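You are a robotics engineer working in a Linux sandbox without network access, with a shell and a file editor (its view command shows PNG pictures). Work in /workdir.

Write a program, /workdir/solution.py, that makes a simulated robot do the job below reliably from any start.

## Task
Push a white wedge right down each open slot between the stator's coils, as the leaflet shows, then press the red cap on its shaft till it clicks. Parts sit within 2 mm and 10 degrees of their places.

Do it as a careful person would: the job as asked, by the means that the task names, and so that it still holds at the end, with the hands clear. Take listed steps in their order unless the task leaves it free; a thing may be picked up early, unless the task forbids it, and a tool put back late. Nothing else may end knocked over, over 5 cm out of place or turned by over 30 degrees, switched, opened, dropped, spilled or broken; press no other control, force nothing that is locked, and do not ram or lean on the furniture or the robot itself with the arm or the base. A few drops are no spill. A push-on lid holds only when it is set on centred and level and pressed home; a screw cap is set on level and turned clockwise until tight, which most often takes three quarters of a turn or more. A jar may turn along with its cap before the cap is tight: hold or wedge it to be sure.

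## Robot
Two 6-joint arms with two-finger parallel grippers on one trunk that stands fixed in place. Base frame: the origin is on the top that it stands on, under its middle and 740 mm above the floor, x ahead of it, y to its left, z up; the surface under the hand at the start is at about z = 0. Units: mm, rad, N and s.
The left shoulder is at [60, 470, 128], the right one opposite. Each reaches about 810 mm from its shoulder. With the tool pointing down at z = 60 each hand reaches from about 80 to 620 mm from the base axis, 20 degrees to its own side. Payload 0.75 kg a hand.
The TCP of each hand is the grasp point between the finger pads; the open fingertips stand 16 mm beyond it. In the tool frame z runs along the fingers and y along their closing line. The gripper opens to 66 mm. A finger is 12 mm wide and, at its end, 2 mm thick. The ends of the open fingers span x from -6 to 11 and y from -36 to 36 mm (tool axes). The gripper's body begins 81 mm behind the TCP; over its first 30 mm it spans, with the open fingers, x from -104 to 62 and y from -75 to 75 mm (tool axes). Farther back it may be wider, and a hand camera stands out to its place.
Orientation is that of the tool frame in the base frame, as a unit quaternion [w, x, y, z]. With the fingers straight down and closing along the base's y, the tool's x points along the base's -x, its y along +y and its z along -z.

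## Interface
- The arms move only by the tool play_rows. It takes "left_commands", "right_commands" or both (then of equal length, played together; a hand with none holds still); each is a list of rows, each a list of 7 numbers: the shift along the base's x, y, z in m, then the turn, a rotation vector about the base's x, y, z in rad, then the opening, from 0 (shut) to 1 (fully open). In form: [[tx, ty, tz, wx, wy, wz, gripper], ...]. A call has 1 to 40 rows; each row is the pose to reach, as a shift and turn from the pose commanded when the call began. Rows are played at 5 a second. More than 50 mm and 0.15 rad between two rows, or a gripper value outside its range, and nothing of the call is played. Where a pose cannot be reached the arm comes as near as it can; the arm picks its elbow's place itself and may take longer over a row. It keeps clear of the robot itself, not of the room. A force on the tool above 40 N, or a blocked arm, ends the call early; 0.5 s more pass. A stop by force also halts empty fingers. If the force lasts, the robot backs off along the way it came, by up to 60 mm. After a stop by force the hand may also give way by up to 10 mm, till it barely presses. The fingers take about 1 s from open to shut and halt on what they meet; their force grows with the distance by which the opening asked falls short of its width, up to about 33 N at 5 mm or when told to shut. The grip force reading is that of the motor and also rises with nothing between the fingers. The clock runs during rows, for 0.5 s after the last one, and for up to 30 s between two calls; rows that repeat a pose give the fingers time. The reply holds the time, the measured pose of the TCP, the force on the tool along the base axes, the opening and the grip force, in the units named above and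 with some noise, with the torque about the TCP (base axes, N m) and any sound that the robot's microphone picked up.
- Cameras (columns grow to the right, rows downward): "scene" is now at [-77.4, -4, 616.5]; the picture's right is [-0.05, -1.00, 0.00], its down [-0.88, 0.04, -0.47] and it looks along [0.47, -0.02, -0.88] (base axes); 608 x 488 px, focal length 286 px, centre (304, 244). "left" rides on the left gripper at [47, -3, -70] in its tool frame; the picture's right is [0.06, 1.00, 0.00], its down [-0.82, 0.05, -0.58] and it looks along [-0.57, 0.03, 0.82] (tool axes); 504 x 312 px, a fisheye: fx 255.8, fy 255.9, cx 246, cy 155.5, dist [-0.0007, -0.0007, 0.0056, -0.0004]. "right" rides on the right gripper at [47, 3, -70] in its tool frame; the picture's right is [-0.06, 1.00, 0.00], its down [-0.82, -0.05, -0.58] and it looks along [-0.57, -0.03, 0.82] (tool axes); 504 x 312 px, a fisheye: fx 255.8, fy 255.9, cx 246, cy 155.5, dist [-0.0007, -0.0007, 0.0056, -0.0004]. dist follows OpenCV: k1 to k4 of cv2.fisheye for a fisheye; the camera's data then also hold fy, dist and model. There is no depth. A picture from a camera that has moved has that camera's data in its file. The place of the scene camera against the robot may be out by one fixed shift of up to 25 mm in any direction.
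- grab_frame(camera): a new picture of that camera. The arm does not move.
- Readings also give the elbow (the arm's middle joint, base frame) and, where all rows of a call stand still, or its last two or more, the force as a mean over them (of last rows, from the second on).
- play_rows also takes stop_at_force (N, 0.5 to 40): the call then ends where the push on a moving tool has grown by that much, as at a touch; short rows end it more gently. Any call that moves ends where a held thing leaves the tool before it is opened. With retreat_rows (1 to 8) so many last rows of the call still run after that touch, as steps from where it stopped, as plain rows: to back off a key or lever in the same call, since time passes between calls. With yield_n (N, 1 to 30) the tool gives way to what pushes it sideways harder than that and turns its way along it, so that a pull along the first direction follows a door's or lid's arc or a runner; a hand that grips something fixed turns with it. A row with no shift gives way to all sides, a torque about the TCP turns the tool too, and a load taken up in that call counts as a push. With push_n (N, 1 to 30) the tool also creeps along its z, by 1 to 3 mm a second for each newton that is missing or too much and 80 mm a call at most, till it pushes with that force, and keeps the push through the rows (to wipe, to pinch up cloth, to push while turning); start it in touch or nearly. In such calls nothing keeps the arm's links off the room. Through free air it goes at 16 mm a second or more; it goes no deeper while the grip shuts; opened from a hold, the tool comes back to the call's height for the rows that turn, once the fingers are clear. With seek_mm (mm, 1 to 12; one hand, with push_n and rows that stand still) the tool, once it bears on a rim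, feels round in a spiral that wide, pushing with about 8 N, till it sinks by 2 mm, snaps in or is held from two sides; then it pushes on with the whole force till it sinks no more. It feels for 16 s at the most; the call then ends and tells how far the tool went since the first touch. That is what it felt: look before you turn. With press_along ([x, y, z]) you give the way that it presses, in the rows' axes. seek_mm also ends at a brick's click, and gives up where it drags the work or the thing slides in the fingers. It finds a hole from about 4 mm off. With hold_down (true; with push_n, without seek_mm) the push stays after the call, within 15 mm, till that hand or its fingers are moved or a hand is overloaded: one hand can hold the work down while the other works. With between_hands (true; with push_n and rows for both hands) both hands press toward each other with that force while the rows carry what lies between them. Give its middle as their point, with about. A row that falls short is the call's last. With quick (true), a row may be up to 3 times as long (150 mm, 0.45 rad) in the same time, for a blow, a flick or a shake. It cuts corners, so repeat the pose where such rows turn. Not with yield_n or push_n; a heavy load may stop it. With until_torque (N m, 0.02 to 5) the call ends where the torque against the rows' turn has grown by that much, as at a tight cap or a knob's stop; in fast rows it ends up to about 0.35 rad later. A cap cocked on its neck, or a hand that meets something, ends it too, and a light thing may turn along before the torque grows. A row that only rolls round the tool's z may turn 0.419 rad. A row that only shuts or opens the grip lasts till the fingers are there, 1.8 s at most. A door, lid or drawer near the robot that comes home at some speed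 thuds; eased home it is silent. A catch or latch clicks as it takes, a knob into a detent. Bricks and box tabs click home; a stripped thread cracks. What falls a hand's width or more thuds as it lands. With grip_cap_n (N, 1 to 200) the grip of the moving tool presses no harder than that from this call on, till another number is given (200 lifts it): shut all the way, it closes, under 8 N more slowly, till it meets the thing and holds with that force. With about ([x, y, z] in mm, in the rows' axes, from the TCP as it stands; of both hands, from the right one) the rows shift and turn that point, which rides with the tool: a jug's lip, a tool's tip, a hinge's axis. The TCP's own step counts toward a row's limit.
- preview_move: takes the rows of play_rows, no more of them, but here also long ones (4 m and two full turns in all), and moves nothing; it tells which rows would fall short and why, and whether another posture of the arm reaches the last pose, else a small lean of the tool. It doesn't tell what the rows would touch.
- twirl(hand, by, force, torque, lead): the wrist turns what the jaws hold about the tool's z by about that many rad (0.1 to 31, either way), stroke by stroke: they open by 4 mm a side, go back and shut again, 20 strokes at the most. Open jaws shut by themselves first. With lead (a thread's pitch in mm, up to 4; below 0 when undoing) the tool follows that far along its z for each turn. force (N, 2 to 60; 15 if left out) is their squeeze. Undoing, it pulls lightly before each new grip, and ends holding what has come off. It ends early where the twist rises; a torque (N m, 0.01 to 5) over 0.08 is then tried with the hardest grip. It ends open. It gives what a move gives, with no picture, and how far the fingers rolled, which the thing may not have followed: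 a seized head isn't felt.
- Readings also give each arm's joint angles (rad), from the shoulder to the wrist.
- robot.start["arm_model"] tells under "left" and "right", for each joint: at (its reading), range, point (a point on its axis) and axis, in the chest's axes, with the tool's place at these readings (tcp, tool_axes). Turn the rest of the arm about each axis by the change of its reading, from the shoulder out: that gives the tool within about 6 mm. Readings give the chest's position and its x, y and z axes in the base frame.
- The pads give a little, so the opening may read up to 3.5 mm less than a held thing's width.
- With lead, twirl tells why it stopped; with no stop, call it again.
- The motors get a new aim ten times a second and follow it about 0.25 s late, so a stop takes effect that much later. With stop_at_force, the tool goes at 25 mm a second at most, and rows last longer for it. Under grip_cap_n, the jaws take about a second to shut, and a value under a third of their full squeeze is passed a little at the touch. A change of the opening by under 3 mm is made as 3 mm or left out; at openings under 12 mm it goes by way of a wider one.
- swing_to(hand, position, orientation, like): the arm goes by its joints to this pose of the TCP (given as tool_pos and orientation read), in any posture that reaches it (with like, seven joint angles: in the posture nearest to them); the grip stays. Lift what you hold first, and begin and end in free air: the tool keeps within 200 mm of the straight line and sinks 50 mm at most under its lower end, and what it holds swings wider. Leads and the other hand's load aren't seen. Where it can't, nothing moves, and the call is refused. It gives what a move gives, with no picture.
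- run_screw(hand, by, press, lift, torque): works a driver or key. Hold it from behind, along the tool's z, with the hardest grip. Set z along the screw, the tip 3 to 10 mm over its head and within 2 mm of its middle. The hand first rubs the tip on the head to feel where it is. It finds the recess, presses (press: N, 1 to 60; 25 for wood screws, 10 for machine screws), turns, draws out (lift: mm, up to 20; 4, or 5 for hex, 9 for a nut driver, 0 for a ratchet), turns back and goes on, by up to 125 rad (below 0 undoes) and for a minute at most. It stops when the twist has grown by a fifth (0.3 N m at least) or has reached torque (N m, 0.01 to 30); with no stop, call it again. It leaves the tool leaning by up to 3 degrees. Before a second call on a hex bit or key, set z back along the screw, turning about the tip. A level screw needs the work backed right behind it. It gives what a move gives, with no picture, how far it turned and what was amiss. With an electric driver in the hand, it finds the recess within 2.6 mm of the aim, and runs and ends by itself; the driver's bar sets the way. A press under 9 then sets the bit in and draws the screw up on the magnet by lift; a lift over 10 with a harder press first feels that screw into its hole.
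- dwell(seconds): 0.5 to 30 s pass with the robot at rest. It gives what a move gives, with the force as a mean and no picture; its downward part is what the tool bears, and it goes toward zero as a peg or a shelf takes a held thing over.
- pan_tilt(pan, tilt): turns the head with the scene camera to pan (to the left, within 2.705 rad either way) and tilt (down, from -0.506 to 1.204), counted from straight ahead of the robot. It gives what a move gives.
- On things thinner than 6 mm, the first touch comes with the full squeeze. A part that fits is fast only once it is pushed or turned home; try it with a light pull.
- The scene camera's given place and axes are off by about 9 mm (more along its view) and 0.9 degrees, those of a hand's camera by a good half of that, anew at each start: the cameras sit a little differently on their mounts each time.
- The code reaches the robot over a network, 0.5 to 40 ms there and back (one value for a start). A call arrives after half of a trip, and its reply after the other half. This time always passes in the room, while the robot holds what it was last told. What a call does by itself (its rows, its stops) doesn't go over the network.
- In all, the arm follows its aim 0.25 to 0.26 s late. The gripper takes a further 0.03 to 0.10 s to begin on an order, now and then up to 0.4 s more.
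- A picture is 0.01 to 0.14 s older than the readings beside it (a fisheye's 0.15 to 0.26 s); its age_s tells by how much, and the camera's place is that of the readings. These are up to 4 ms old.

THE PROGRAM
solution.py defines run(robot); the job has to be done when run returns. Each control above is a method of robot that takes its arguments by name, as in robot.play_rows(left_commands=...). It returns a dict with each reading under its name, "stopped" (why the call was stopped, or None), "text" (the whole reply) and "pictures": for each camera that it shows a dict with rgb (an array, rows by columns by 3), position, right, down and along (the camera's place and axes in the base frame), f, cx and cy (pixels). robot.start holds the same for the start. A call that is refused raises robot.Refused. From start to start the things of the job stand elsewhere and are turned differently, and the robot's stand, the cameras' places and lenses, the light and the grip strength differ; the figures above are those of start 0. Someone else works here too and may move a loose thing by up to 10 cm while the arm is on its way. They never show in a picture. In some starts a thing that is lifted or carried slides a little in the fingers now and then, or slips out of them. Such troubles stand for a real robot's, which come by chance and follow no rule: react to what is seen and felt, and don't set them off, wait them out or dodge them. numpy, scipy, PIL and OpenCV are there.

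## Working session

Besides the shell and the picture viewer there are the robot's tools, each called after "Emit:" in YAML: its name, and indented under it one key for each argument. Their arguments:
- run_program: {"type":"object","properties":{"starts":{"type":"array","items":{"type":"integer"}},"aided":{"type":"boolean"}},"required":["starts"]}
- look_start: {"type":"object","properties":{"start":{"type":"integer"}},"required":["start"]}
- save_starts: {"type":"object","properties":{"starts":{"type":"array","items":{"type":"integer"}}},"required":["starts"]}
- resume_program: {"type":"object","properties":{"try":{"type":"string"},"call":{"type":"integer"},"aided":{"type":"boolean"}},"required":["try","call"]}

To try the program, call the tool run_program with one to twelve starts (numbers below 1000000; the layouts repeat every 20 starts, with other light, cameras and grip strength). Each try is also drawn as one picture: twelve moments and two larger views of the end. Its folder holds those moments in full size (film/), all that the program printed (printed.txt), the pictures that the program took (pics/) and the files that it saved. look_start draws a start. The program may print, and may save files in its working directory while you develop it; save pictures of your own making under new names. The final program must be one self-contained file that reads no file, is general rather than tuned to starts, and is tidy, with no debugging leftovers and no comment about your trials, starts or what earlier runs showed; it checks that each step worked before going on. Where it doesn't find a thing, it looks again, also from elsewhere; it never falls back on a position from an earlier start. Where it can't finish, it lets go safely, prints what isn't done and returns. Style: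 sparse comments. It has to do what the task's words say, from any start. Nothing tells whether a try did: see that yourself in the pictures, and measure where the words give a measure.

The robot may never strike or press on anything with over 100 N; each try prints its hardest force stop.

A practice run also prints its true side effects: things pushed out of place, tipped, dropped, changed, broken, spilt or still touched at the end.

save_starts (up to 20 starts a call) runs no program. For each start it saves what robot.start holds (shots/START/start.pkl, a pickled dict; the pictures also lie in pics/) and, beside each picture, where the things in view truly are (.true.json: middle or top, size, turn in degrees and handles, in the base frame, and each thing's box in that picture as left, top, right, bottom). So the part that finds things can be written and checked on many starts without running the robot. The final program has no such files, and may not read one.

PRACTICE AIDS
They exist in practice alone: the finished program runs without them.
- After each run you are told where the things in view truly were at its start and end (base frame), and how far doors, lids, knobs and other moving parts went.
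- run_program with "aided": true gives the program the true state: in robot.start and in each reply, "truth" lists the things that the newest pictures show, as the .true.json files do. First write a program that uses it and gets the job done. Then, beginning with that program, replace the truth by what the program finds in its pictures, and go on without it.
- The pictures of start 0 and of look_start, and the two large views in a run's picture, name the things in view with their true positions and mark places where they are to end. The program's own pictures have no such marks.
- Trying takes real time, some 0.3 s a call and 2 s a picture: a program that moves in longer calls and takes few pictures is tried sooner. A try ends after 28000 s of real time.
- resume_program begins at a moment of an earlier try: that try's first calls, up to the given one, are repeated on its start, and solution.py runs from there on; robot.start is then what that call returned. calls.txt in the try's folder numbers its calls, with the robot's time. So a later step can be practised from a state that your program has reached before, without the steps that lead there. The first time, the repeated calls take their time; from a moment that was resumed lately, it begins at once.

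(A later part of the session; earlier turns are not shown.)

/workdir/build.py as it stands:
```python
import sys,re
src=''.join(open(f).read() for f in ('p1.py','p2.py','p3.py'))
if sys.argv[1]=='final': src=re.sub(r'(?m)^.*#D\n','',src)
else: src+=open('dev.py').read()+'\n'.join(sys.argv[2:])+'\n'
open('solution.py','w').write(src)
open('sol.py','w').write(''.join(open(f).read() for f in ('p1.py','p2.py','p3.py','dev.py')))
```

View /workdir/pics/v.png

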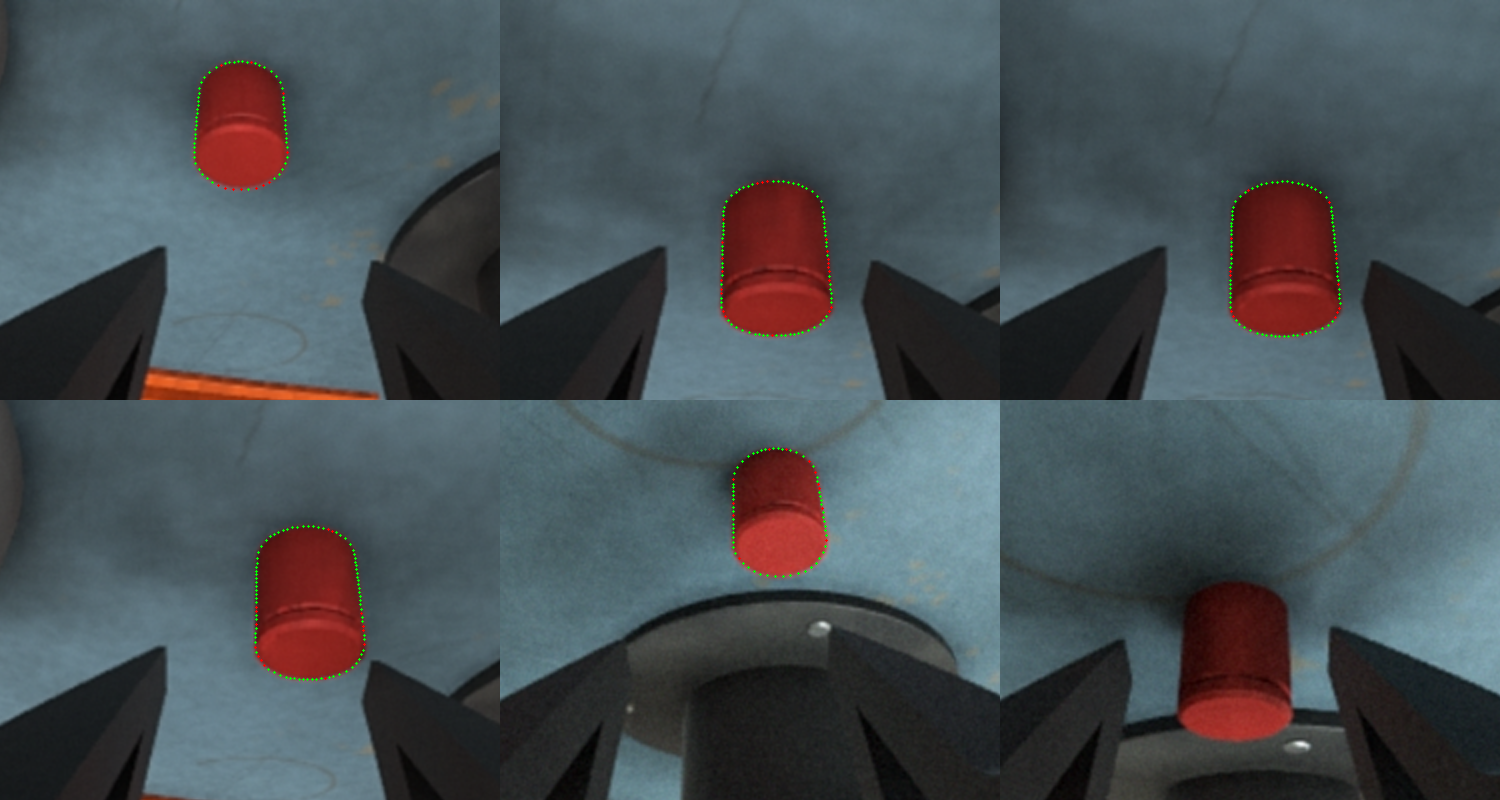

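```bash
cd /workdir && wc -l p1.py p2.py p3.py dev.py build.py && cat p1.py
```

```text
  436 p1.py
  214 p2.py
  525 p3.py
   38 dev.py
    6 build.py
 1219 total
"""Wedges the open slots of a stator, then presses the cap onto its shaft. Units: mm, rad."""
import cv2
import numpy as np
from scipy import ndimage as ndi
from scipy.spatial.transform import Rotation

# Stator frame: origin in the middle of the core's top face, slot k at the angle k * PITCH.
PITCH = np.pi / 8
CORE_Z = 109.3
SLOT_R = 47.8
COIL_TOP = 6.3
SHAFT_TOP = 28.5
WEDGE_LENGTH = 31.0
WEDGE_FOOT = 6.0
POCKETS = (-100, -60, -20, 20, 60, 100)
CAP_R, CAP_HEIGHT, CAP_BORE_DEPTH = 10.5, 24.0, 19.8
# Tool frame: the fingertips end at TIP_Z and span x from TIP_FAR to TIP_NEAR, the camera's side.
TIP_Z, TIP_FAR, TIP_NEAR = 16.0, -1.35, 8.52
PAD_X = (TIP_FAR + TIP_NEAR) / 2
FULL_GAP = 66.0
DOWN = np.diag([-1.0, 1.0, -1.0])
TRAVEL_Z = 200.0


class Stuck(Exception):
    pass


# ---------------------------------------------------------------- geometry

def rot(w):
    return Rotation.from_rotvec(w).as_matrix()


def rotvec(R):
    return Rotation.from_matrix(R).as_rotvec()


def ry(a):
    return rot([0, a, 0])


def rz(a):
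    return rot([0, 0, a])


def pose(R=np.eye(3), t=(0, 0, 0)):
    T = np.eye(4)
    T[:3, :3], T[:3, 3] = R, t
    return T


def shift(x=0, y=0, z=0):
    return pose(t=(x, y, z))


def at_height(T, z):
    return shift(z=z - T[2, 3]) @ T


def inv(T):
    return pose(T[:3, :3].T, -T[:3, :3].T @ T[:3, 3])


def apply(T, X):
    return np.asarray(X, float) @ T[:3, :3].T + T[:3, 3]


def twist(T, x):
    return T @ pose(rot(x[:3]), x[3:6])


def offset(A, B):
    D = inv(A) @ B
    return np.r_[rotvec(D[:3, :3]), D[:3, 3]]


def polar(r, a, z=0.0):
    r, a, z = np.broadcast_arrays(r, a, z)
    return np.stack([r * np.cos(a), r * np.sin(a), z], -1).astype(float)


def norm(v):
    return np.linalg.norm(v, axis=-1)


def unit(v):
    return v / (norm(v)[..., None] + 1e-12)


def bearing(v):
    return np.arctan2(v[1], v[0])


def wrap(a, period=2 * np.pi):
    return (a + period / 2) % period - period / 2


def levelled(T, z):
    return pose(rz(bearing(T[:, 0])), [T[0, 3], T[1, 3], z])


def prism(*sections):
    """Corners of a solid given by its rectangular sections (half length, half width, height)."""
    return np.array([(i * x, j * y, z) for x, y, z in sections for i in (-1, 1) for j in (-1, 1)], float)


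# ---------------------------------------------------------------- pictures

class View:
    def __init__(self, pic):
        self.rgb = np.asarray(pic['rgb'], np.float32)
        self.grey = self.rgb.mean(2)
        self.free = np.ones_like(self.grey)
        axes = np.array([pic['right'], pic['down'], pic['along']], float).T
        self.cam = pose(Rotation.from_matrix(axes).as_matrix(), pic['position'])
        self.f = np.array([pic['f'], pic.get('fy', pic['f'])])
        self.c = np.array([pic['cx'], pic['cy']]) - .5
        self.k = pic['dist'] if pic.get('model') == 'fisheye' else None

    def bend(self, a):
        return a * np.polyval([*self.k[::-1], 1], a * a)

    def project(self, T, X):
        c = apply(T, X)
        if self.k is None:
            return self.c + self.f * c[..., :2] / np.maximum(c[..., 2:], 1)
        r = norm(c[..., :2]) + 1e-9
        return self.c + self.f * c[..., :2] * (self.bend(np.arctan2(r, c[..., 2])) / r)[..., None]

    def shows(self, uv, margin=3):
        inside = np.all((uv > margin) & (uv < np.array(self.grey.shape[::-1]) - 1 - margin), -1)
        return inside & (sample(self.free, uv) > .99)

    def plan(self, centre, half, cell):
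        """The picture laid onto the level plane through centre: colours, places and what shows."""
        g = np.arange(-half, half + cell / 2, cell)
        X = np.stack([*np.meshgrid(g, g), np.zeros((len(g), len(g)))], -1) + centre
        uv = self.project(inv(self.cam), X)
        seen = self.shows(uv, 1)
        return sample(self.rgb, uv) * seen[..., None], X, seen


def sample(img, uv, mode=cv2.INTER_LINEAR):
    grid = uv.astype(np.float32).reshape(-1, uv.shape[-2], 2)
    return cv2.remap(img, grid, None, mode, borderMode=cv2.BORDER_REPLICATE).reshape(uv.shape[:-1] + img.shape[2:])


def warmth(rgb):
    return (rgb[..., 0] - rgb[..., 2]) / (rgb[..., 0] + 15)


def redness(rgb):
    return (rgb[..., 0] - rgb[..., 1]) / (rgb[..., 0] + 15)


def hue(rgb):
    """0 for red, about 0.3 for the holders' orange, 0.5 for copper."""
    return (rgb[..., 1] - rgb[..., 2]) / np.maximum(rgb[..., 0] - rgb[..., 2], 1)


def blobs(mask, least, most=np.inf):
    _, labels, stats, _ = cv2.connectedComponentsWithStats(mask.astype(np.uint8))
    return [labels == j for j in 1 + np.flatnonzero((stats[1:, 4] > least) & (stats[1:, 4] < most))]


# ---------------------------------------------------------------- fitting shapes to edges

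def slope(profiles, order=1, sigma=1.3):
    return ndi.gaussian_filter1d(profiles, sigma, 1, order=order) * 2


def brighter(profiles):
    return slope(profiles.mean(2))


def less_orange(profiles):
    return slope(profiles[..., 2] - profiles[..., 0]) * .7


def less_red(profiles):
    return slope(profiles @ [-1, 1.6, -.6])


def any_step(profiles):
    return norm(slope(profiles)) * .8


def normals(view, T, P, D):
    uv = view.project(T, P)
    return uv, unit((view.project(T, P + .1 * D) - uv)[..., ::-1] * [-1, 1])


def outline(T, corners, step):
    """Points and directions along the silhouette of a convex solid, about step pixels apart."""
    rays = unit(apply(T, corners))
    z = unit(rays.mean(0))
    x = unit(np.cross([0, 1, 0], z))
    flat = np.c_[rays @ x, rays @ np.cross(z, x)] / np.maximum(rays @ z, .01)[:, None]
    ring = cv2.convexHull(flat.astype(np.float32), returnPoints=False)[::-1, 0]
    P, D = [], []
    for i, j in zip(ring, np.roll(ring, -1)):
        n = max(1, int(norm(rays[i] - rays[j]) * 256 / step))
        P.append(corners[i] + np.outer((np.arange(n) + .5) / n, corners[j] - corners[i]))
        D.append(np.tile(unit(corners[j] - corners[i]), (n, 1)))
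    return np.concatenate(P), np.concatenate(D)


def find_edges(view, uv, across, reach, response):
    s = np.arange(-reach - 3, reach + 3.01, .5)
    profiles = sample(view.rgb, uv[:, None] + s[:, None] * across[:, None], cv2.INTER_CUBIC)
    strength = response(profiles)[:, 6:-6] / (profiles.max((1, 2))[:, None] + 25)
    s = s[6:-6]
    i = np.clip(np.argmax(strength * np.exp(-.5 * (s / reach) ** 2), 1), 1, len(s) - 2)
    a, b, c = (strength[np.arange(len(i)), i + d] for d in (-1, 0, 1))
    where = s[i] + .5 * np.clip(.5 * (a - c) / np.minimum(a - 2 * b + c, -1e-6), -1, 1)
    return where, np.clip((b - .03) / .1, 0, 1) * (b >= np.maximum(a, c))


class Fit:
    """Pose T (camera from thing) at which the model's edges lie on the picture's.

    slack says how far the pose may be from the guess: three turns, then three shifts, in the thing's axes.
    """

    def __init__(self, view, guess, model, response, reaches, slack):
        T, slack = guess, np.r_[slack, .25]
        for reach in reaches:
            P, D = model(T)
            uv, across = normals(view, T, P, D)
            shown = view.shows(uv + 1.5 * across, 4)
            error, weight = find_edges(view, uv, across, reach, response)
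            weight = weight * shown
            J = np.stack([((view.project(twist(T, d * 1e-4), P) - uv) * across).sum(1) * 1e4 for d in np.eye(6)]
                         + [np.ones(len(P))], 1)
            x, scale = np.zeros(7), max(.5, reach / 3)
            for wide in (2, 2, 1, 1, 1, 1):
                w = weight / (1 + ((error - J @ x) / (scale * wide)) ** 2) ** 2 * (2 / scale) ** 2
                x = np.linalg.solve((J.T * w) @ J + np.diag(slack ** -2.),
                                    (J.T * w) @ error - np.r_[offset(guess, T), 0] / slack ** 2)
            T = twist(T, x)
        self.T, self.points, self.shown = T, P, shown
        self.good = (weight > .2) & (abs(error - J @ x) < .7)
        self.count = int(self.good.sum())
        self.share = self.count / max(shown.sum(), 1)


# ---------------------------------------------------------------- the fingers in their own camera

def finger_edges(gap):
    near, far = np.array([TIP_NEAR, -.05, TIP_Z]), np.array([TIP_FAR, -.05, TIP_Z])
    back = near + [0, 1.88, 0]
    edges = [(far, far + [-14.69, 4.1, -40], 16), (back + [5.99, 13.25, -30], back, 16), (near, far, 7)]
    P, D = [], []
    for side in (1, -1):
        for a, b, n in edges:
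            P.append((np.linspace(a, b, n + 2)[1:-1] + [0, gap / 2, 0]) * [1, side, 1])
            D.append(np.tile(unit(b - a) * [side, 1, side], (n, 1)))
    return np.concatenate(P), np.concatenate(D)


def fit_fingers(view, told_mount, gap):
    P, D = finger_edges(gap)
    img = np.log(cv2.GaussianBlur(view.grey, (0, 0), 1.5) + 10)
    g = np.arange(-15, 16.)
    shifts = np.stack(np.meshgrid(g, g, g[::2]), -1).reshape(-1, 1, 3)
    uv, across = normals(view, inv(told_mount), P[::2] + shifts, D[::2])
    score = np.minimum(sample(img, uv + 2 * across) - sample(img, uv - 2 * across), .5).mean(1)
    guess = inv(told_mount) @ pose(t=shifts[np.argmax(score), 0])
    return Fit(view, guess, lambda T: (P, D), brighter, (5, 3, 2, 1.5), [.006] * 3 + [5] * 3)


def finger_mask(view, mount, gap):
    rim = np.array([(TIP_FAR - 22, 6.1, -44), (TIP_FAR, 0, TIP_Z), (TIP_NEAR, 0, TIP_Z), (TIP_NEAR, 1.9, TIP_Z),
                    (TIP_NEAR + 9, 21.8, -29), (TIP_NEAR + 21, 24, -45), (TIP_NEAR + 21, 70, -45),
                    (TIP_FAR - 22, 120, -60), (TIP_FAR - 29, 8, -63)])
    rim = np.concatenate([np.linspace(a, b, 8) for a, b in zip(rim, np.roll(rim, -1, 0))]) + [0, gap / 2, 0]
    free = np.ones_like(view.grey)
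    for side in (1, -1):
        cv2.fillPoly(free, [np.rint(view.project(inv(mount), rim * [1, side, 1])).astype(np.int32)], 0)
    return cv2.erode(free, np.ones((3, 3), np.uint8))


# ---------------------------------------------------------------- the stator

def stator_edges():
    hole = np.array([(51.47, -1.18, 0), (53.24, -2.66, 0), (59.55, -3.94, 0), (60.54, 0, 0),
                     (59.55, 3.94, 0), (53.24, 2.66, 0), (51.47, 1.18, 0)])
    rows = []
    for k in range(16):
        corners = hole @ rz((k + .5) * PITCH).T
        for a, b, n in zip(corners, np.roll(corners, -1, 0), (1, 4, 1, 1, 4, 1, 1)):
            rows += [(p, unit(b - a), False) for p in np.linspace(a, b, n + 2)[1:-1]]
        rows += [(polar(r, k * PITCH), polar(way, k * PITCH), True) for r, way in zip((55, 57, 59, 61), (1, -1, 1, -1))]
    for k in range(6):
        rows += [(polar(21.5, (k + .5) * np.pi / 3) + polar(3.15, a), polar(1, a + np.pi / 2), False)
                 for a in np.arange(12) * np.pi / 6]
    return [np.array(column) for column in zip(*rows)]


STATOR_P, STATOR_D, IS_SLIT = stator_edges()
STATOR_HOLES = np.r_[polar(56, (np.arange(16) + .5) * PITCH), polar(21.5, (np.arange(6) + .5) * np.pi / 3)]


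def fit_stator(view, guess, reaches=(6, 4, 2.5, 1.5), slack=(.02, .02, .03, 6, 6, 6)):
    eye = inv(guess)[:3, 3]
    keep = np.ones(len(STATOR_P), bool)
    for z in (2, 4, 6, 10, 14, 18, 22, 26, 29):
        r = norm((STATOR_P + (eye - STATOR_P) * (z / eye[2]))[:, :2])
        keep &= (r > 9) & ((z > COIL_TOP) | (abs(r - 41) > 7))

    def response(profiles):
        return np.where(IS_SLIT[keep, None], 3 * slope(profiles.mean(2), 2, 1.8), brighter(profiles))

    return Fit(view, guess, lambda T: (STATOR_P[keep], STATOR_D[keep]), response, reaches, slack)


def search_stator(view, near):
    img, X, seen = view.plan(near[:3, 3], 110, 1)
    img = cv2.GaussianBlur(img, (0, 0), .6)
    grey = img.max(2)
    closed = cv2.morphologyEx(grey, cv2.MORPH_CLOSE, cv2.getStructuringElement(cv2.MORPH_ELLIPSE, (11, 11)))
    dark = np.minimum((closed - grey) / (closed + 15), .5) * seen
    dark = np.pad(cv2.GaussianBlur(dark, (0, 0), 1.5) - cv2.GaussianBlur(dark, (0, 0), 6), 80)
    copper = np.clip(warmth(img) * 2, 0, 1)
    r = np.hypot(*np.mgrid[-75:76, -75:76])
    found = []
    for scale in np.arange(.88, 1.15, .03):
        ring = (abs(r / scale - 41.5) < 6) - .4 * ((r / scale < 30) | (abs(r / scale - 57) < 5))
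        base = cv2.filter2D(copper, -1, ring.astype(np.float32), borderType=cv2.BORDER_CONSTANT) / (scale ** 2 * 1500)
        for yaw in bearing(near[:, 0]) + np.linspace(-4, 4, 9) * PITCH / 9:
            spots = np.rint(STATOR_HOLES @ rz(yaw).T * scale).astype(int) + 80
            score = base + sum(dark[y:y + len(X), x:x + len(X)] for x, y, _ in spots)
            found.append((score.max(), scale, yaw, int(np.argmax(score))))
    fits = []
    for _, scale, yaw, i in sorted(found, reverse=True)[:5]:
        guess = inv(view.cam) @ pose(rz(yaw), X.reshape(-1, 3)[i])
        guess[:3, 3] /= scale
        fits.append(fit_stator(view, guess, (6, 4, 3, 2, 1.5), (.06, .06, .1, 20, 20, 20)))
        if fits[-1].share > .8:
            break
    return max(fits, key=lambda fit: fit.count)


def wedge_tops(view, T):
    """For each slot, how bright the place of a seated wedge's top is against the core; nan where hidden."""
    a = np.arange(16)[:, None] * PITCH
    white = view.rgb.min(2)
    tops = [view.project(T, polar(SLOT_R + d, a + np.linspace(-.03, .03, 5), COIL_TOP)) for d in (-.6, 0, .6)]
    core = view.project(T, polar(np.tile([56, 58, 60], 2), a + np.repeat([-.065, .065], 3)))
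    ratio = np.max([sample(white, uv).min(1) for uv in tops], 0) / (np.sort(sample(white, core))[:, -2] + 1)
    near_side = np.cos(a[:, 0] - bearing(inv(T)[:, 3])) > -.35
    return np.where(near_side & (view.shows(core).sum(1) > 1) & view.shows(tops[1]).all(1), ratio, np.nan)


def stator_spots(view):
    """Likely places of the ring of coils, best first."""
    img, X, _ = view.plan([250, 0, CORE_Z + 4], 360, 2)
    copper = np.clip(warmth(img) * 2, 0, 1)
    y, x = np.mgrid[-34:35, -34:35] * 2.
    r, sector = np.hypot(x, y), np.floor(np.arctan2(y, x) * 4 / np.pi) % 8

    def mean(mask):
        return cv2.filter2D(copper, -1, (mask / mask.sum()).astype(np.float32))

    arcs = np.sort([mean((abs(r - 41) < 5) & (sector == k)) for k in range(8)], 0)
    score = arcs[1:5].mean(0) - mean(r < 28) - mean(abs(r - 57) < 5)
    spots = []
    while score.max() > .05 and len(spots) < 2:
        spots.append(X.reshape(-1, 3)[np.argmax(score)] - [0, 0, 4])
        score[norm(X - spots[-1]) < 70] = 0
    return spots


# ---------------------------------------------------------------- holders, wedges and the cap

WEDGE = prism((.75, 2.6, 0), (1.55, 3.5, 3.8), (1.55, 3.5, WEDGE_LENGTH - 3.8), (.75, 2.6, WEDGE_LENGTH))
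HOLDER_PLATE = prism((29.8, 124.8, 2), (29.8, 124.8, 5.6))
FULL_POCKET = prism((1.75, 3.75, 14.7), (1.75, 3.75, 33.2), (.9, 2.75, 37))
EMPTY_POCKET = prism((2, 4, 15.5))
CAP = np.concatenate([polar(r, np.arange(32) * np.pi / 16, z) for r, z in ((CAP_R, 0), (CAP_R, 22), (9.4, CAP_HEIGHT))])


def holder_spots(view, centre, half):
    """Pose and length of each orange bar; the pose's y runs along the bar."""
    img, X, _ = view.plan([centre[0], centre[1], 6], half, 2)
    mask = (warmth(img) > .4) & (hue(img) > .1) & (hue(img) < .75)
    spots = []
    for blob in blobs(ndi.binary_closing(mask), 1200):
        middle, (a, b), degrees = cv2.minAreaRect(X[blob][:, :2].astype(np.float32))
        if 35 < min(a, b) < 90 and 120 < max(a, b) < 290 and blob.sum() * 4 > .55 * a * b:
            spots.append((pose(rz(np.radians(degrees + 90 * (a > b))), [*middle, 0]), max(a, b)))
    return spots


def pocket_states(view, T):
    """For each pocket that shows, whether a wedge stands in it."""
    states = {}
    for y in POCKETS:
        uv = view.project(T, [[(0, y + dy, z) for dy in (-1.5, 0, 1.5)] for z in range(21, 39, 2)])
        if view.shows(uv).all():
            beside = view.project(T, [(0, y + dy, 16) for dy in (-20, -12, 12, 20)])
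            states[y] = bool(warmth(sample(view.rgb, uv)).mean(1).min() < .65 * warmth(sample(view.rgb, beside)).max())
    return states


def fit_holder(view, guess, states, reaches=(30, 20, 14, 10, 6, 4, 3, 2, 2)):
    def model(T):
        parts = [outline(T, HOLDER_PLATE, 7)]
        for y, full in states.items():
            P, D = outline(T, (FULL_POCKET if full else EMPTY_POCKET) + [0, y, 0], 2.5)
            parts.append((P, -D))
        return [np.concatenate(column) for column in zip(*parts)]

    return Fit(view, guess, model, less_orange, reaches, [.05] * 3 + [15] * 3)


def fit_wedge(view, guess, reaches, slack):
    return Fit(view, guess, lambda T: outline(T, WEDGE, 1.2), any_step, reaches, slack)


def cap_spots(view, centre, half, cell):
    """Places of red things of the cap's size that are not printed on paper."""
    img, X, seen = view.plan([centre[0], centre[1], 13], half, cell)
    spots = []
    for blob in blobs((redness(img) > .35) & (hue(img) < .19), 150 / cell ** 2, 1300 / cell ** 2):
        away = ndi.distance_transform_edt(~blob) * cell
        ground = img[(away > 6) & (away < 18) & seen]
        if np.median(hue(img[blob])) < .14 and len(ground) and np.percentile(warmth(ground), 30) < -.03:
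            spots.append(X[blob].mean(0) * [1, 1, 0])
    return spots


def fit_cap(view, guess, reaches=(10, 6, 3, 2), slack=(.02, .02, .001, 8, 8, 8), width=2 * CAP_R):
    shape = CAP * [1, width / (2 * CAP_R), 1]
    return Fit(view, guess, lambda T: outline(T, shape, 2), less_red, reaches, slack)
```

```bash
cd /workdir && cat p2.py && cat build.py dev.py ed.py sm.py lg.py
```

```text
# ---------------------------------------------------------------- the arms

class Chain:
    def __init__(self, start, side):
        model, chest = start['arm_model'][side], np.array(start['chest position'])
        self.used = norm(np.array(model['axis'])) > .5
        self.rest = np.array(model['at'])[self.used]
        self.range = np.array(model['range'])[self.used]
        self.axis = unit(np.array(model['axis'])[self.used])
        self.point = np.array(model['point'])[self.used] + chest
        self.tool = pose(Rotation.from_matrix(np.array(model['tool_axes']).T).as_matrix(), model['tcp'] + chest)
        self.shoulder = self.point[1]
        self.wrist = apply(inv(self.tool), self.point[4])

    def frames(self, q):
        frames = [np.eye(4)]
        for p, R in zip(self.point, rot(self.axis * (q - self.rest)[:, None])):
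            frames.append(frames[-1] @ pose(R, p - R @ p))
        return frames

    def forward(self, q):
        return self.frames(q)[-1] @ self.tool

    def inverse(self, goal, q):
        for _ in range(40):
            frames = self.frames(q)
            T = frames[-1] @ self.tool
            error = np.r_[goal[:3, 3] - T[:3, 3], 200 * rotvec(goal[:3, :3] @ T[:3, :3].T)]
            if abs(error).max() < 2e-3:
                break
            axes = np.array([F[:3, :3] @ a for F, a in zip(frames, self.axis)])
            points = np.array([apply(F, p) for F, p in zip(frames, self.point)])
            J = np.c_[np.cross(axes, T[:3, 3] - points), 200 * axes]
            step = np.linalg.solve(J @ J.T + 4 * np.eye(6), J @ error)
            q = q + step * min(1, .4 / abs(step).max())
        return q

    def stretch(self, T):
        return norm(apply(T, self.wrist) - self.shoulder)


class Arm:
    """Moves in joint space so as to allow for sag and friction. Poses are those the hand's camera last confirmed."""

    MAX_STRETCH = 594.0
    LANDING_WAY = np.array([-1., 1, 1, -1, -1, -1])
    RUN_UP = np.array([14, 18, 20, 22, 24, 22]) * 1e-3

    def __init__(self, robot, side, arms):
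        self.robot, self.side, self.arms = robot, side, arms
        self.chain = Chain(robot.start, side)
        self.sign = np.sign(self.chain.shoulder[1])
        self.correction = np.eye(3), np.zeros(3)
        self.bias = np.zeros(6)
        self.opening = FULL_GAP
        self.clicked = False
        self.take(robot.start)
        self.command, self.command_known = self.q, False
        view = View(robot.start['pictures'][side])
        self.told_mount = inv(self.read) @ view.cam
        self.fingers = fit_fingers(view, self.told_mount, self.gap)

    def take(self, reply):
        w, x, y, z = reply[self.side + '_orientation']
        self.read = pose(Rotation.from_quat([x, y, z, w]).as_matrix(), reply[self.side + '_tool_pos'])
        self.q = self.chain.inverse(self.read, np.array(reply[self.side + '_joint angles'])[self.chain.used])
        self.gap = reply[self.side + '_finger_gap']
        self.force = np.array(reply[self.side + '_contact_force'])
        self.clicked |= any(line.startswith('heard') and ('snap' in line or 'click' in line)
                            for line in reply.get('text', '').split('\n'))

    def corrected(self, T):
        return pose(self.correction[0] @ T[:3, :3], T[:3, 3] + self.correction[1])

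    def uncorrected(self, T):
        return pose(self.correction[0].T @ T[:3, :3], T[:3, 3] - self.correction[1])

    @property
    def T(self):
        return self.corrected(self.read)

    @property
    def mount(self):
        return inv(self.fingers.T)

    def anchor(self, place, seen):
        T = place @ inv(self.mount @ seen)
        self.correction = T[:3, :3] @ self.read[:3, :3].T, T[:3, 3] - self.read[:3, 3]

    def look(self):
        view = View(self.robot.grab_frame(camera=self.side)['pictures'][self.side])
        if self.fingers.share < .7 and self.gap > 60:
            self.fingers = max(self.fingers, fit_fingers(view, self.told_mount, self.gap), key=lambda fit: fit.share)
        view.cam = self.T @ self.mount
        view.free = finger_mask(view, self.mount, self.gap)
        note(cam=view.cam, mount=self.mount, gap=self.gap, side=self.side)  #D
        return view

    def joints(self, goal, near=None):
        """Joint angles for a pose; beyond its reach the hand leans toward the shoulder."""
        G = self.uncorrected(goal)
        out = bearing(G[:3, 3] - self.chain.shoulder)
        pivot = apply(G, [PAD_X, 0, 36])
        for _ in range(6):
            R = rot(polar(max(0, self.chain.stretch(G) - self.MAX_STRETCH) / 240, out - np.pi / 2))
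            G = pose(R, pivot - R @ pivot) @ G
        if near is None:
            roll = wrap(bearing(G[:, 1]) - np.pi / 2 - out)
            near = np.array([out * np.sign(self.chain.axis[0, 2]), .3, 1.3, 0, 1.5, roll * np.sign(self.chain.axis[5, 2])])
        return self.chain.inverse(G, near)

    def aim(self, q, way):
        """The command under which the joints come to q while turning in the given directions (0: at rest)."""
        d = norm((self.chain.forward(q)[:3, 3] - self.chain.shoulder)[:2])
        sag = np.array([0, np.interp(d, [200, 370, 520], [7, 20, 25]), np.interp(d, [370, 500], [5, 9]), 0, 0, 0])
        drag = np.array([1.7, np.interp(d, [200, 460], [11, 21.5]), 6, 3, 3, 3])
        return q + (way * drag - sag) * 1e-3

    def play(self, commands, **options):
        steps = [(self.command, self.chain.forward(self.command))]
        for q in commands:
            last, gap = steps[-1][0], offset(steps[-1][1], self.chain.forward(q))
            n = 1 + int(max(norm(gap[:3]) / .14, norm(gap[3:]) / 47))
            steps += [(p, self.chain.forward(p)) for p in np.linspace(last, q, n + 1)[1:]]
        for i in range(0, len(steps) - 1, 40):
            (_, C), *chunk = steps[i:i + 41]
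            rows = [np.r_[(G - C)[:3, 3] / 1000, rotvec(G[:3, :3] @ C[:3, :3].T), self.opening / FULL_GAP].tolist()
                    for _, G in chunk]
            reply = self.robot.play_rows(**{self.side + '_commands': rows}, **options)
            self.take(reply)
            self.command = chunk[-1][0]
            note(T=self.T, q=self.q, qc=self.command, side=self.side)  #D
            if reply['stopped'] or 'reach' in reply['text'] or 'short' in reply['text']:
                self.command = self.q
                for arm in self.arms:
                    arm.command_known = False
                return False
        return True

    def regain_command(self):
        """A stop leaves the commanded pose unknown; a swing on the spot, in free air, sets it again."""
        if self.command_known:
            return
        q = self.aim(self.joints(shift(z=4) @ self.T, self.q), 0)
        G = self.chain.forward(q)
        x, y, z, w = Rotation.from_matrix(G[:3, :3]).as_quat().tolist()
        like = np.zeros(7)
        like[self.chain.used] = q
        try:
            self.take(self.robot.swing_to(hand=self.side, position=G[:3, 3].tolist(), orientation=[w, x, y, z],
                                          like=like.tolist()))
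        except self.robot.Refused:
            return
        self.command, self.command_known = q, True

    def move(self, *goals, pace=36):
        """Straight lines through the goals, at about pace mm a row."""
        path, clock, A = [self.q], [0], self.T
        for B in goals:
            turn = self.joints(B) - path[-1]
            spin = turn[0] * self.chain.axis[0, 2] + turn[5] * self.chain.axis[5, 2]
            rest, d = rotvec(rz(-spin) @ B[:3, :3] @ A[:3, :3].T), (B - A)[:3, 3]
            rows = max(norm(d) / pace, np.hypot(spin, norm(rest)) / .125, .01)
            n = 1 + int(rows)
            for k in np.arange(1, n + 1) / n:
                path.append(self.joints(pose(rz(spin * k) @ rot(rest * k) @ A[:3, :3], A[:3, 3] + d * k), path[-1]))
                clock.append(clock[-1] + rows / n)
            A = B
        speeds = np.r_[.5, np.ones(max(0, int(clock[-1] - .5))), .6, .3, .12, 0]
        times = np.cumsum(speeds) / speeds.sum() * clock[-1]
        path = np.stack([np.interp(times, clock, column) for column in np.array(path).T], 1)
        way = np.clip((path[1] - self.q) / .006, -1, 1)
        commands = [self.aim(self.q, way)]
        for last, q in zip([self.q, *path], path):
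            way = np.clip(way + (q - last) / .004, -1, 1)
            commands.append(self.aim(q, way))
        return self.play(commands)

    def rise(self, by):
        return self.move(shift(z=by) @ self.T, pace=8)

    def travel(self, goal, correction=None):
        """Up, across and down. correction is the one that holds where the hand is going."""
        for _ in range(3):
            if not self.command_known:
                if self.T[2, 3] < TRAVEL_Z - 20:
                    self.move(at_height(self.T, TRAVEL_Z))
                self.regain_command()
            self.correction = correction or self.correction
            corners = [at_height(T, TRAVEL_Z) for T in (self.T, goal) if T[2, 3] < TRAVEL_Z]
            if self.move(*corners, goal):
                return
        raise Stuck('the %s arm cannot get where it has to go' % self.side)

    def park(self):
        goal = pose(rz(-self.sign * np.pi / 2) @ DOWN, [330, self.sign * 370, 260])
        if norm((self.T - goal)[:3, 3]) > 40:
            self.travel(goal)

    def land(self, q, gain=.3):
        """Comes down on q with every joint turning the same way each time, so that its friction repeats."""
        run_up = -self.LANDING_WAY * self.RUN_UP
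        end = self.aim(q, self.LANDING_WAY) + self.bias
        self.play([self.aim(q + run_up, -self.LANDING_WAY)] * 2 + [end + k * run_up for k in (1, .6, .3, .12, 0)])
        self.bias = np.clip(self.bias + gain * np.clip(q - self.q, -.008, .008), -.012, .012)

    def relax(self):
        self.play([self.aim(self.q, 0)])

    def grip(self, opening, force=200):
        self.opening = opening
        self.play([self.command], grip_cap_n=force)
import sys,re
src=''.join(open(f).read() for f in ('p1.py','p2.py','p3.py'))
if sys.argv[1]=='final': src=re.sub(r'(?m)^.*#D\n','',src)
else: src+=open('dev.py').read()+'\n'.join(sys.argv[2:])+'\n'
open('solution.py','w').write(src)
open('sol.py','w').write(''.join(open(f).read() for f in ('p1.py','p2.py','p3.py','dev.py')))


import pickle, sys, time
np.set_printoptions(suppress=True, precision=2, linewidth=170, legacy='1.25')
LOG = [{}]
TRACE = []
def note(**kw): LOG[-1].update({k: dict(vars(v)) if isinstance(v, Fit) else v for k, v in kw.items()})
def say(*a): TRACE.append('%d ' % (len(LOG) - 1) + ' '.join(('%.2f' % x) if isinstance(x, float) else str(x) for x in a))
class Spy:
    def __init__(s, robot): s.robot, s.start, s.Refused = robot, robot.start, robot.Refused
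    def __getattr__(s, name):
        def call(**kw):
            f = sys._getframe(1); who = []
            while f and len(who) < 5: who.append(f.f_code.co_name); f = f.f_back
            try: r = getattr(s.robot, name)(**kw)
            except s.Refused as e:
                LOG.append(dict(call=name, kw=kw, who=who, refused=str(e))); say('REFUSED', name, e); raise
            LOG.append(dict(call=name, kw=kw, r=r, who=who, t=time.time()))
            odd = [l for l in r.get('text', '').split('\n') if not l.startswith(('left', 'right', 'chest', 'head', 'time_s', 'stops so far'))]
            if odd and name != 'grab_frame': say('!!', who[1:3], str(odd)[:200])
            return r
        return call
real_run = run
def run(robot):
    try: real_run(Spy(robot))
    finally:
        pickle.dump((robot.start, LOG), open('log.pkl', 'wb')); open('trace.txt', 'w').write('\n'.join(TRACE) + '\n')

def stress(arm, down):
    rng = np.random.default_rng(len(LOG))
    for b in STRESS:
        arm.move(down.above(14), pace=8)
        arm.regain_command()
        arm.move(shift(*rng.uniform(-1, 1, 2)) @ down.above(11), pace=8)
        down.press(COIL_TOP, b)
        arm.play([arm.command] * 25)
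        say('stress', b, down.place(), arm.force.round(0))
STRESS = ()
def sub(f,a,b):
    s=open(f).read(); assert s.count(a)==1,(f,a,s.count(a)); open(f,'w').write(s.replace(a,b))
import sys,glob,re
import numpy as np
for d in sorted(glob.glob('runs/%s_*'%sys.argv[1]),key=lambda s:int(s.split('start')[1].split('_')[0])):
    if len(sys.argv)>2 and d.split('start')[1] not in sys.argv[2:]: continue
    try: T=open(d+'/trace.txt').read().split('\n')
    except: print(d,'no trace'); continue
    print('==',d)
    homes=[float(l.strip(' ]').split()[-1]) for l in T if ' home ' in l]
    print('  homes',np.round(homes,1).tolist())
    incap=False
    for l in T:
        w=l.split()
        if len(w)<2: continue
        if w[1]=='cap': incap=True
        if incap or w[1] not in ('SLOT','picked','miss','press','home','stator','holder','inhand'): print('  ',l[:210])
import pickle, numpy as np, cv2
from sol import *
def load(run):
    return pickle.load(open('runs/%s/log.pkl'%run,'rb'))
def view_of(e):
    side=e['kw']['camera']; v=View(e['r']['pictures'][side])
    if 'cam' in e:
        v.cam=e['cam']; v.free=finger_mask(v,e['mount'],e['gap'])
    return v
def draw(e,s=2,fit=None,crop=None):
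    v=view_of(e); im=cv2.resize(v.rgb.astype(np.uint8)[...,::-1].copy(),None,fx=s,fy=s,interpolation=cv2.INTER_CUBIC)
    f=fit if fit is not None else e.get('fit')
    if f is not None and not isinstance(f,dict): f=vars(f)
    if f:
        uv=v.project(f['T'],f['points'])
        for p,g,sh in zip(uv,f['good'],f['shown']):
            if sh: cv2.circle(im,tuple(np.rint((p+.5)*s-.5).astype(int).tolist()),1,(0,255,0) if g else (0,0,255),-1)
    if crop: im=im[crop[1]*s:crop[3]*s,crop[0]*s:crop[2]*s]
    return im
def sheet(ims,out,cols=2):
    h=max(i.shape[0] for i in ims); w=max(i.shape[1] for i in ims)
    rows=(len(ims)+cols-1)//cols; S=np.zeros((rows*h,cols*w,3),np.uint8)
    for k,i in enumerate(ims): S[k//cols*h:k//cols*h+i.shape[0],k%cols*w:k%cols*w+i.shape[1]]=i
    cv2.imwrite(out,S)
def show(run,idx,out='pics/v.png',s=2,cols=2,crop=None):
    st,L=load(run); ims=[]
    for i in idx:
        im=draw(L[i],s,crop=crop).copy(); cv2.putText(im,str(i),(5,20),0,.7,(0,255,255),2); ims.append(im)
    sheet(ims,out,cols)
def table(run,a,b):
    st,L=load(run)
    for i in range(max(a,1),min(b,len(L))):
        e=L[i]; r=e.get('r')
        if r is None: print(i,e['call'],'refused'); continue
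        side=e.get('side') or e['kw'].get('hand') or 'left'
        if side+'_tool_pos' in r: print(i,e['call'],e['who'][1:4],r['time_s'],side,np.array(r[side+'_tool_pos']),np.array(r[side+'_contact_force']).round(0),r[side+'_finger_gap'],r[side+'_finger_force'])
        else: print(i,e['call'],e['who'][1:4])
```

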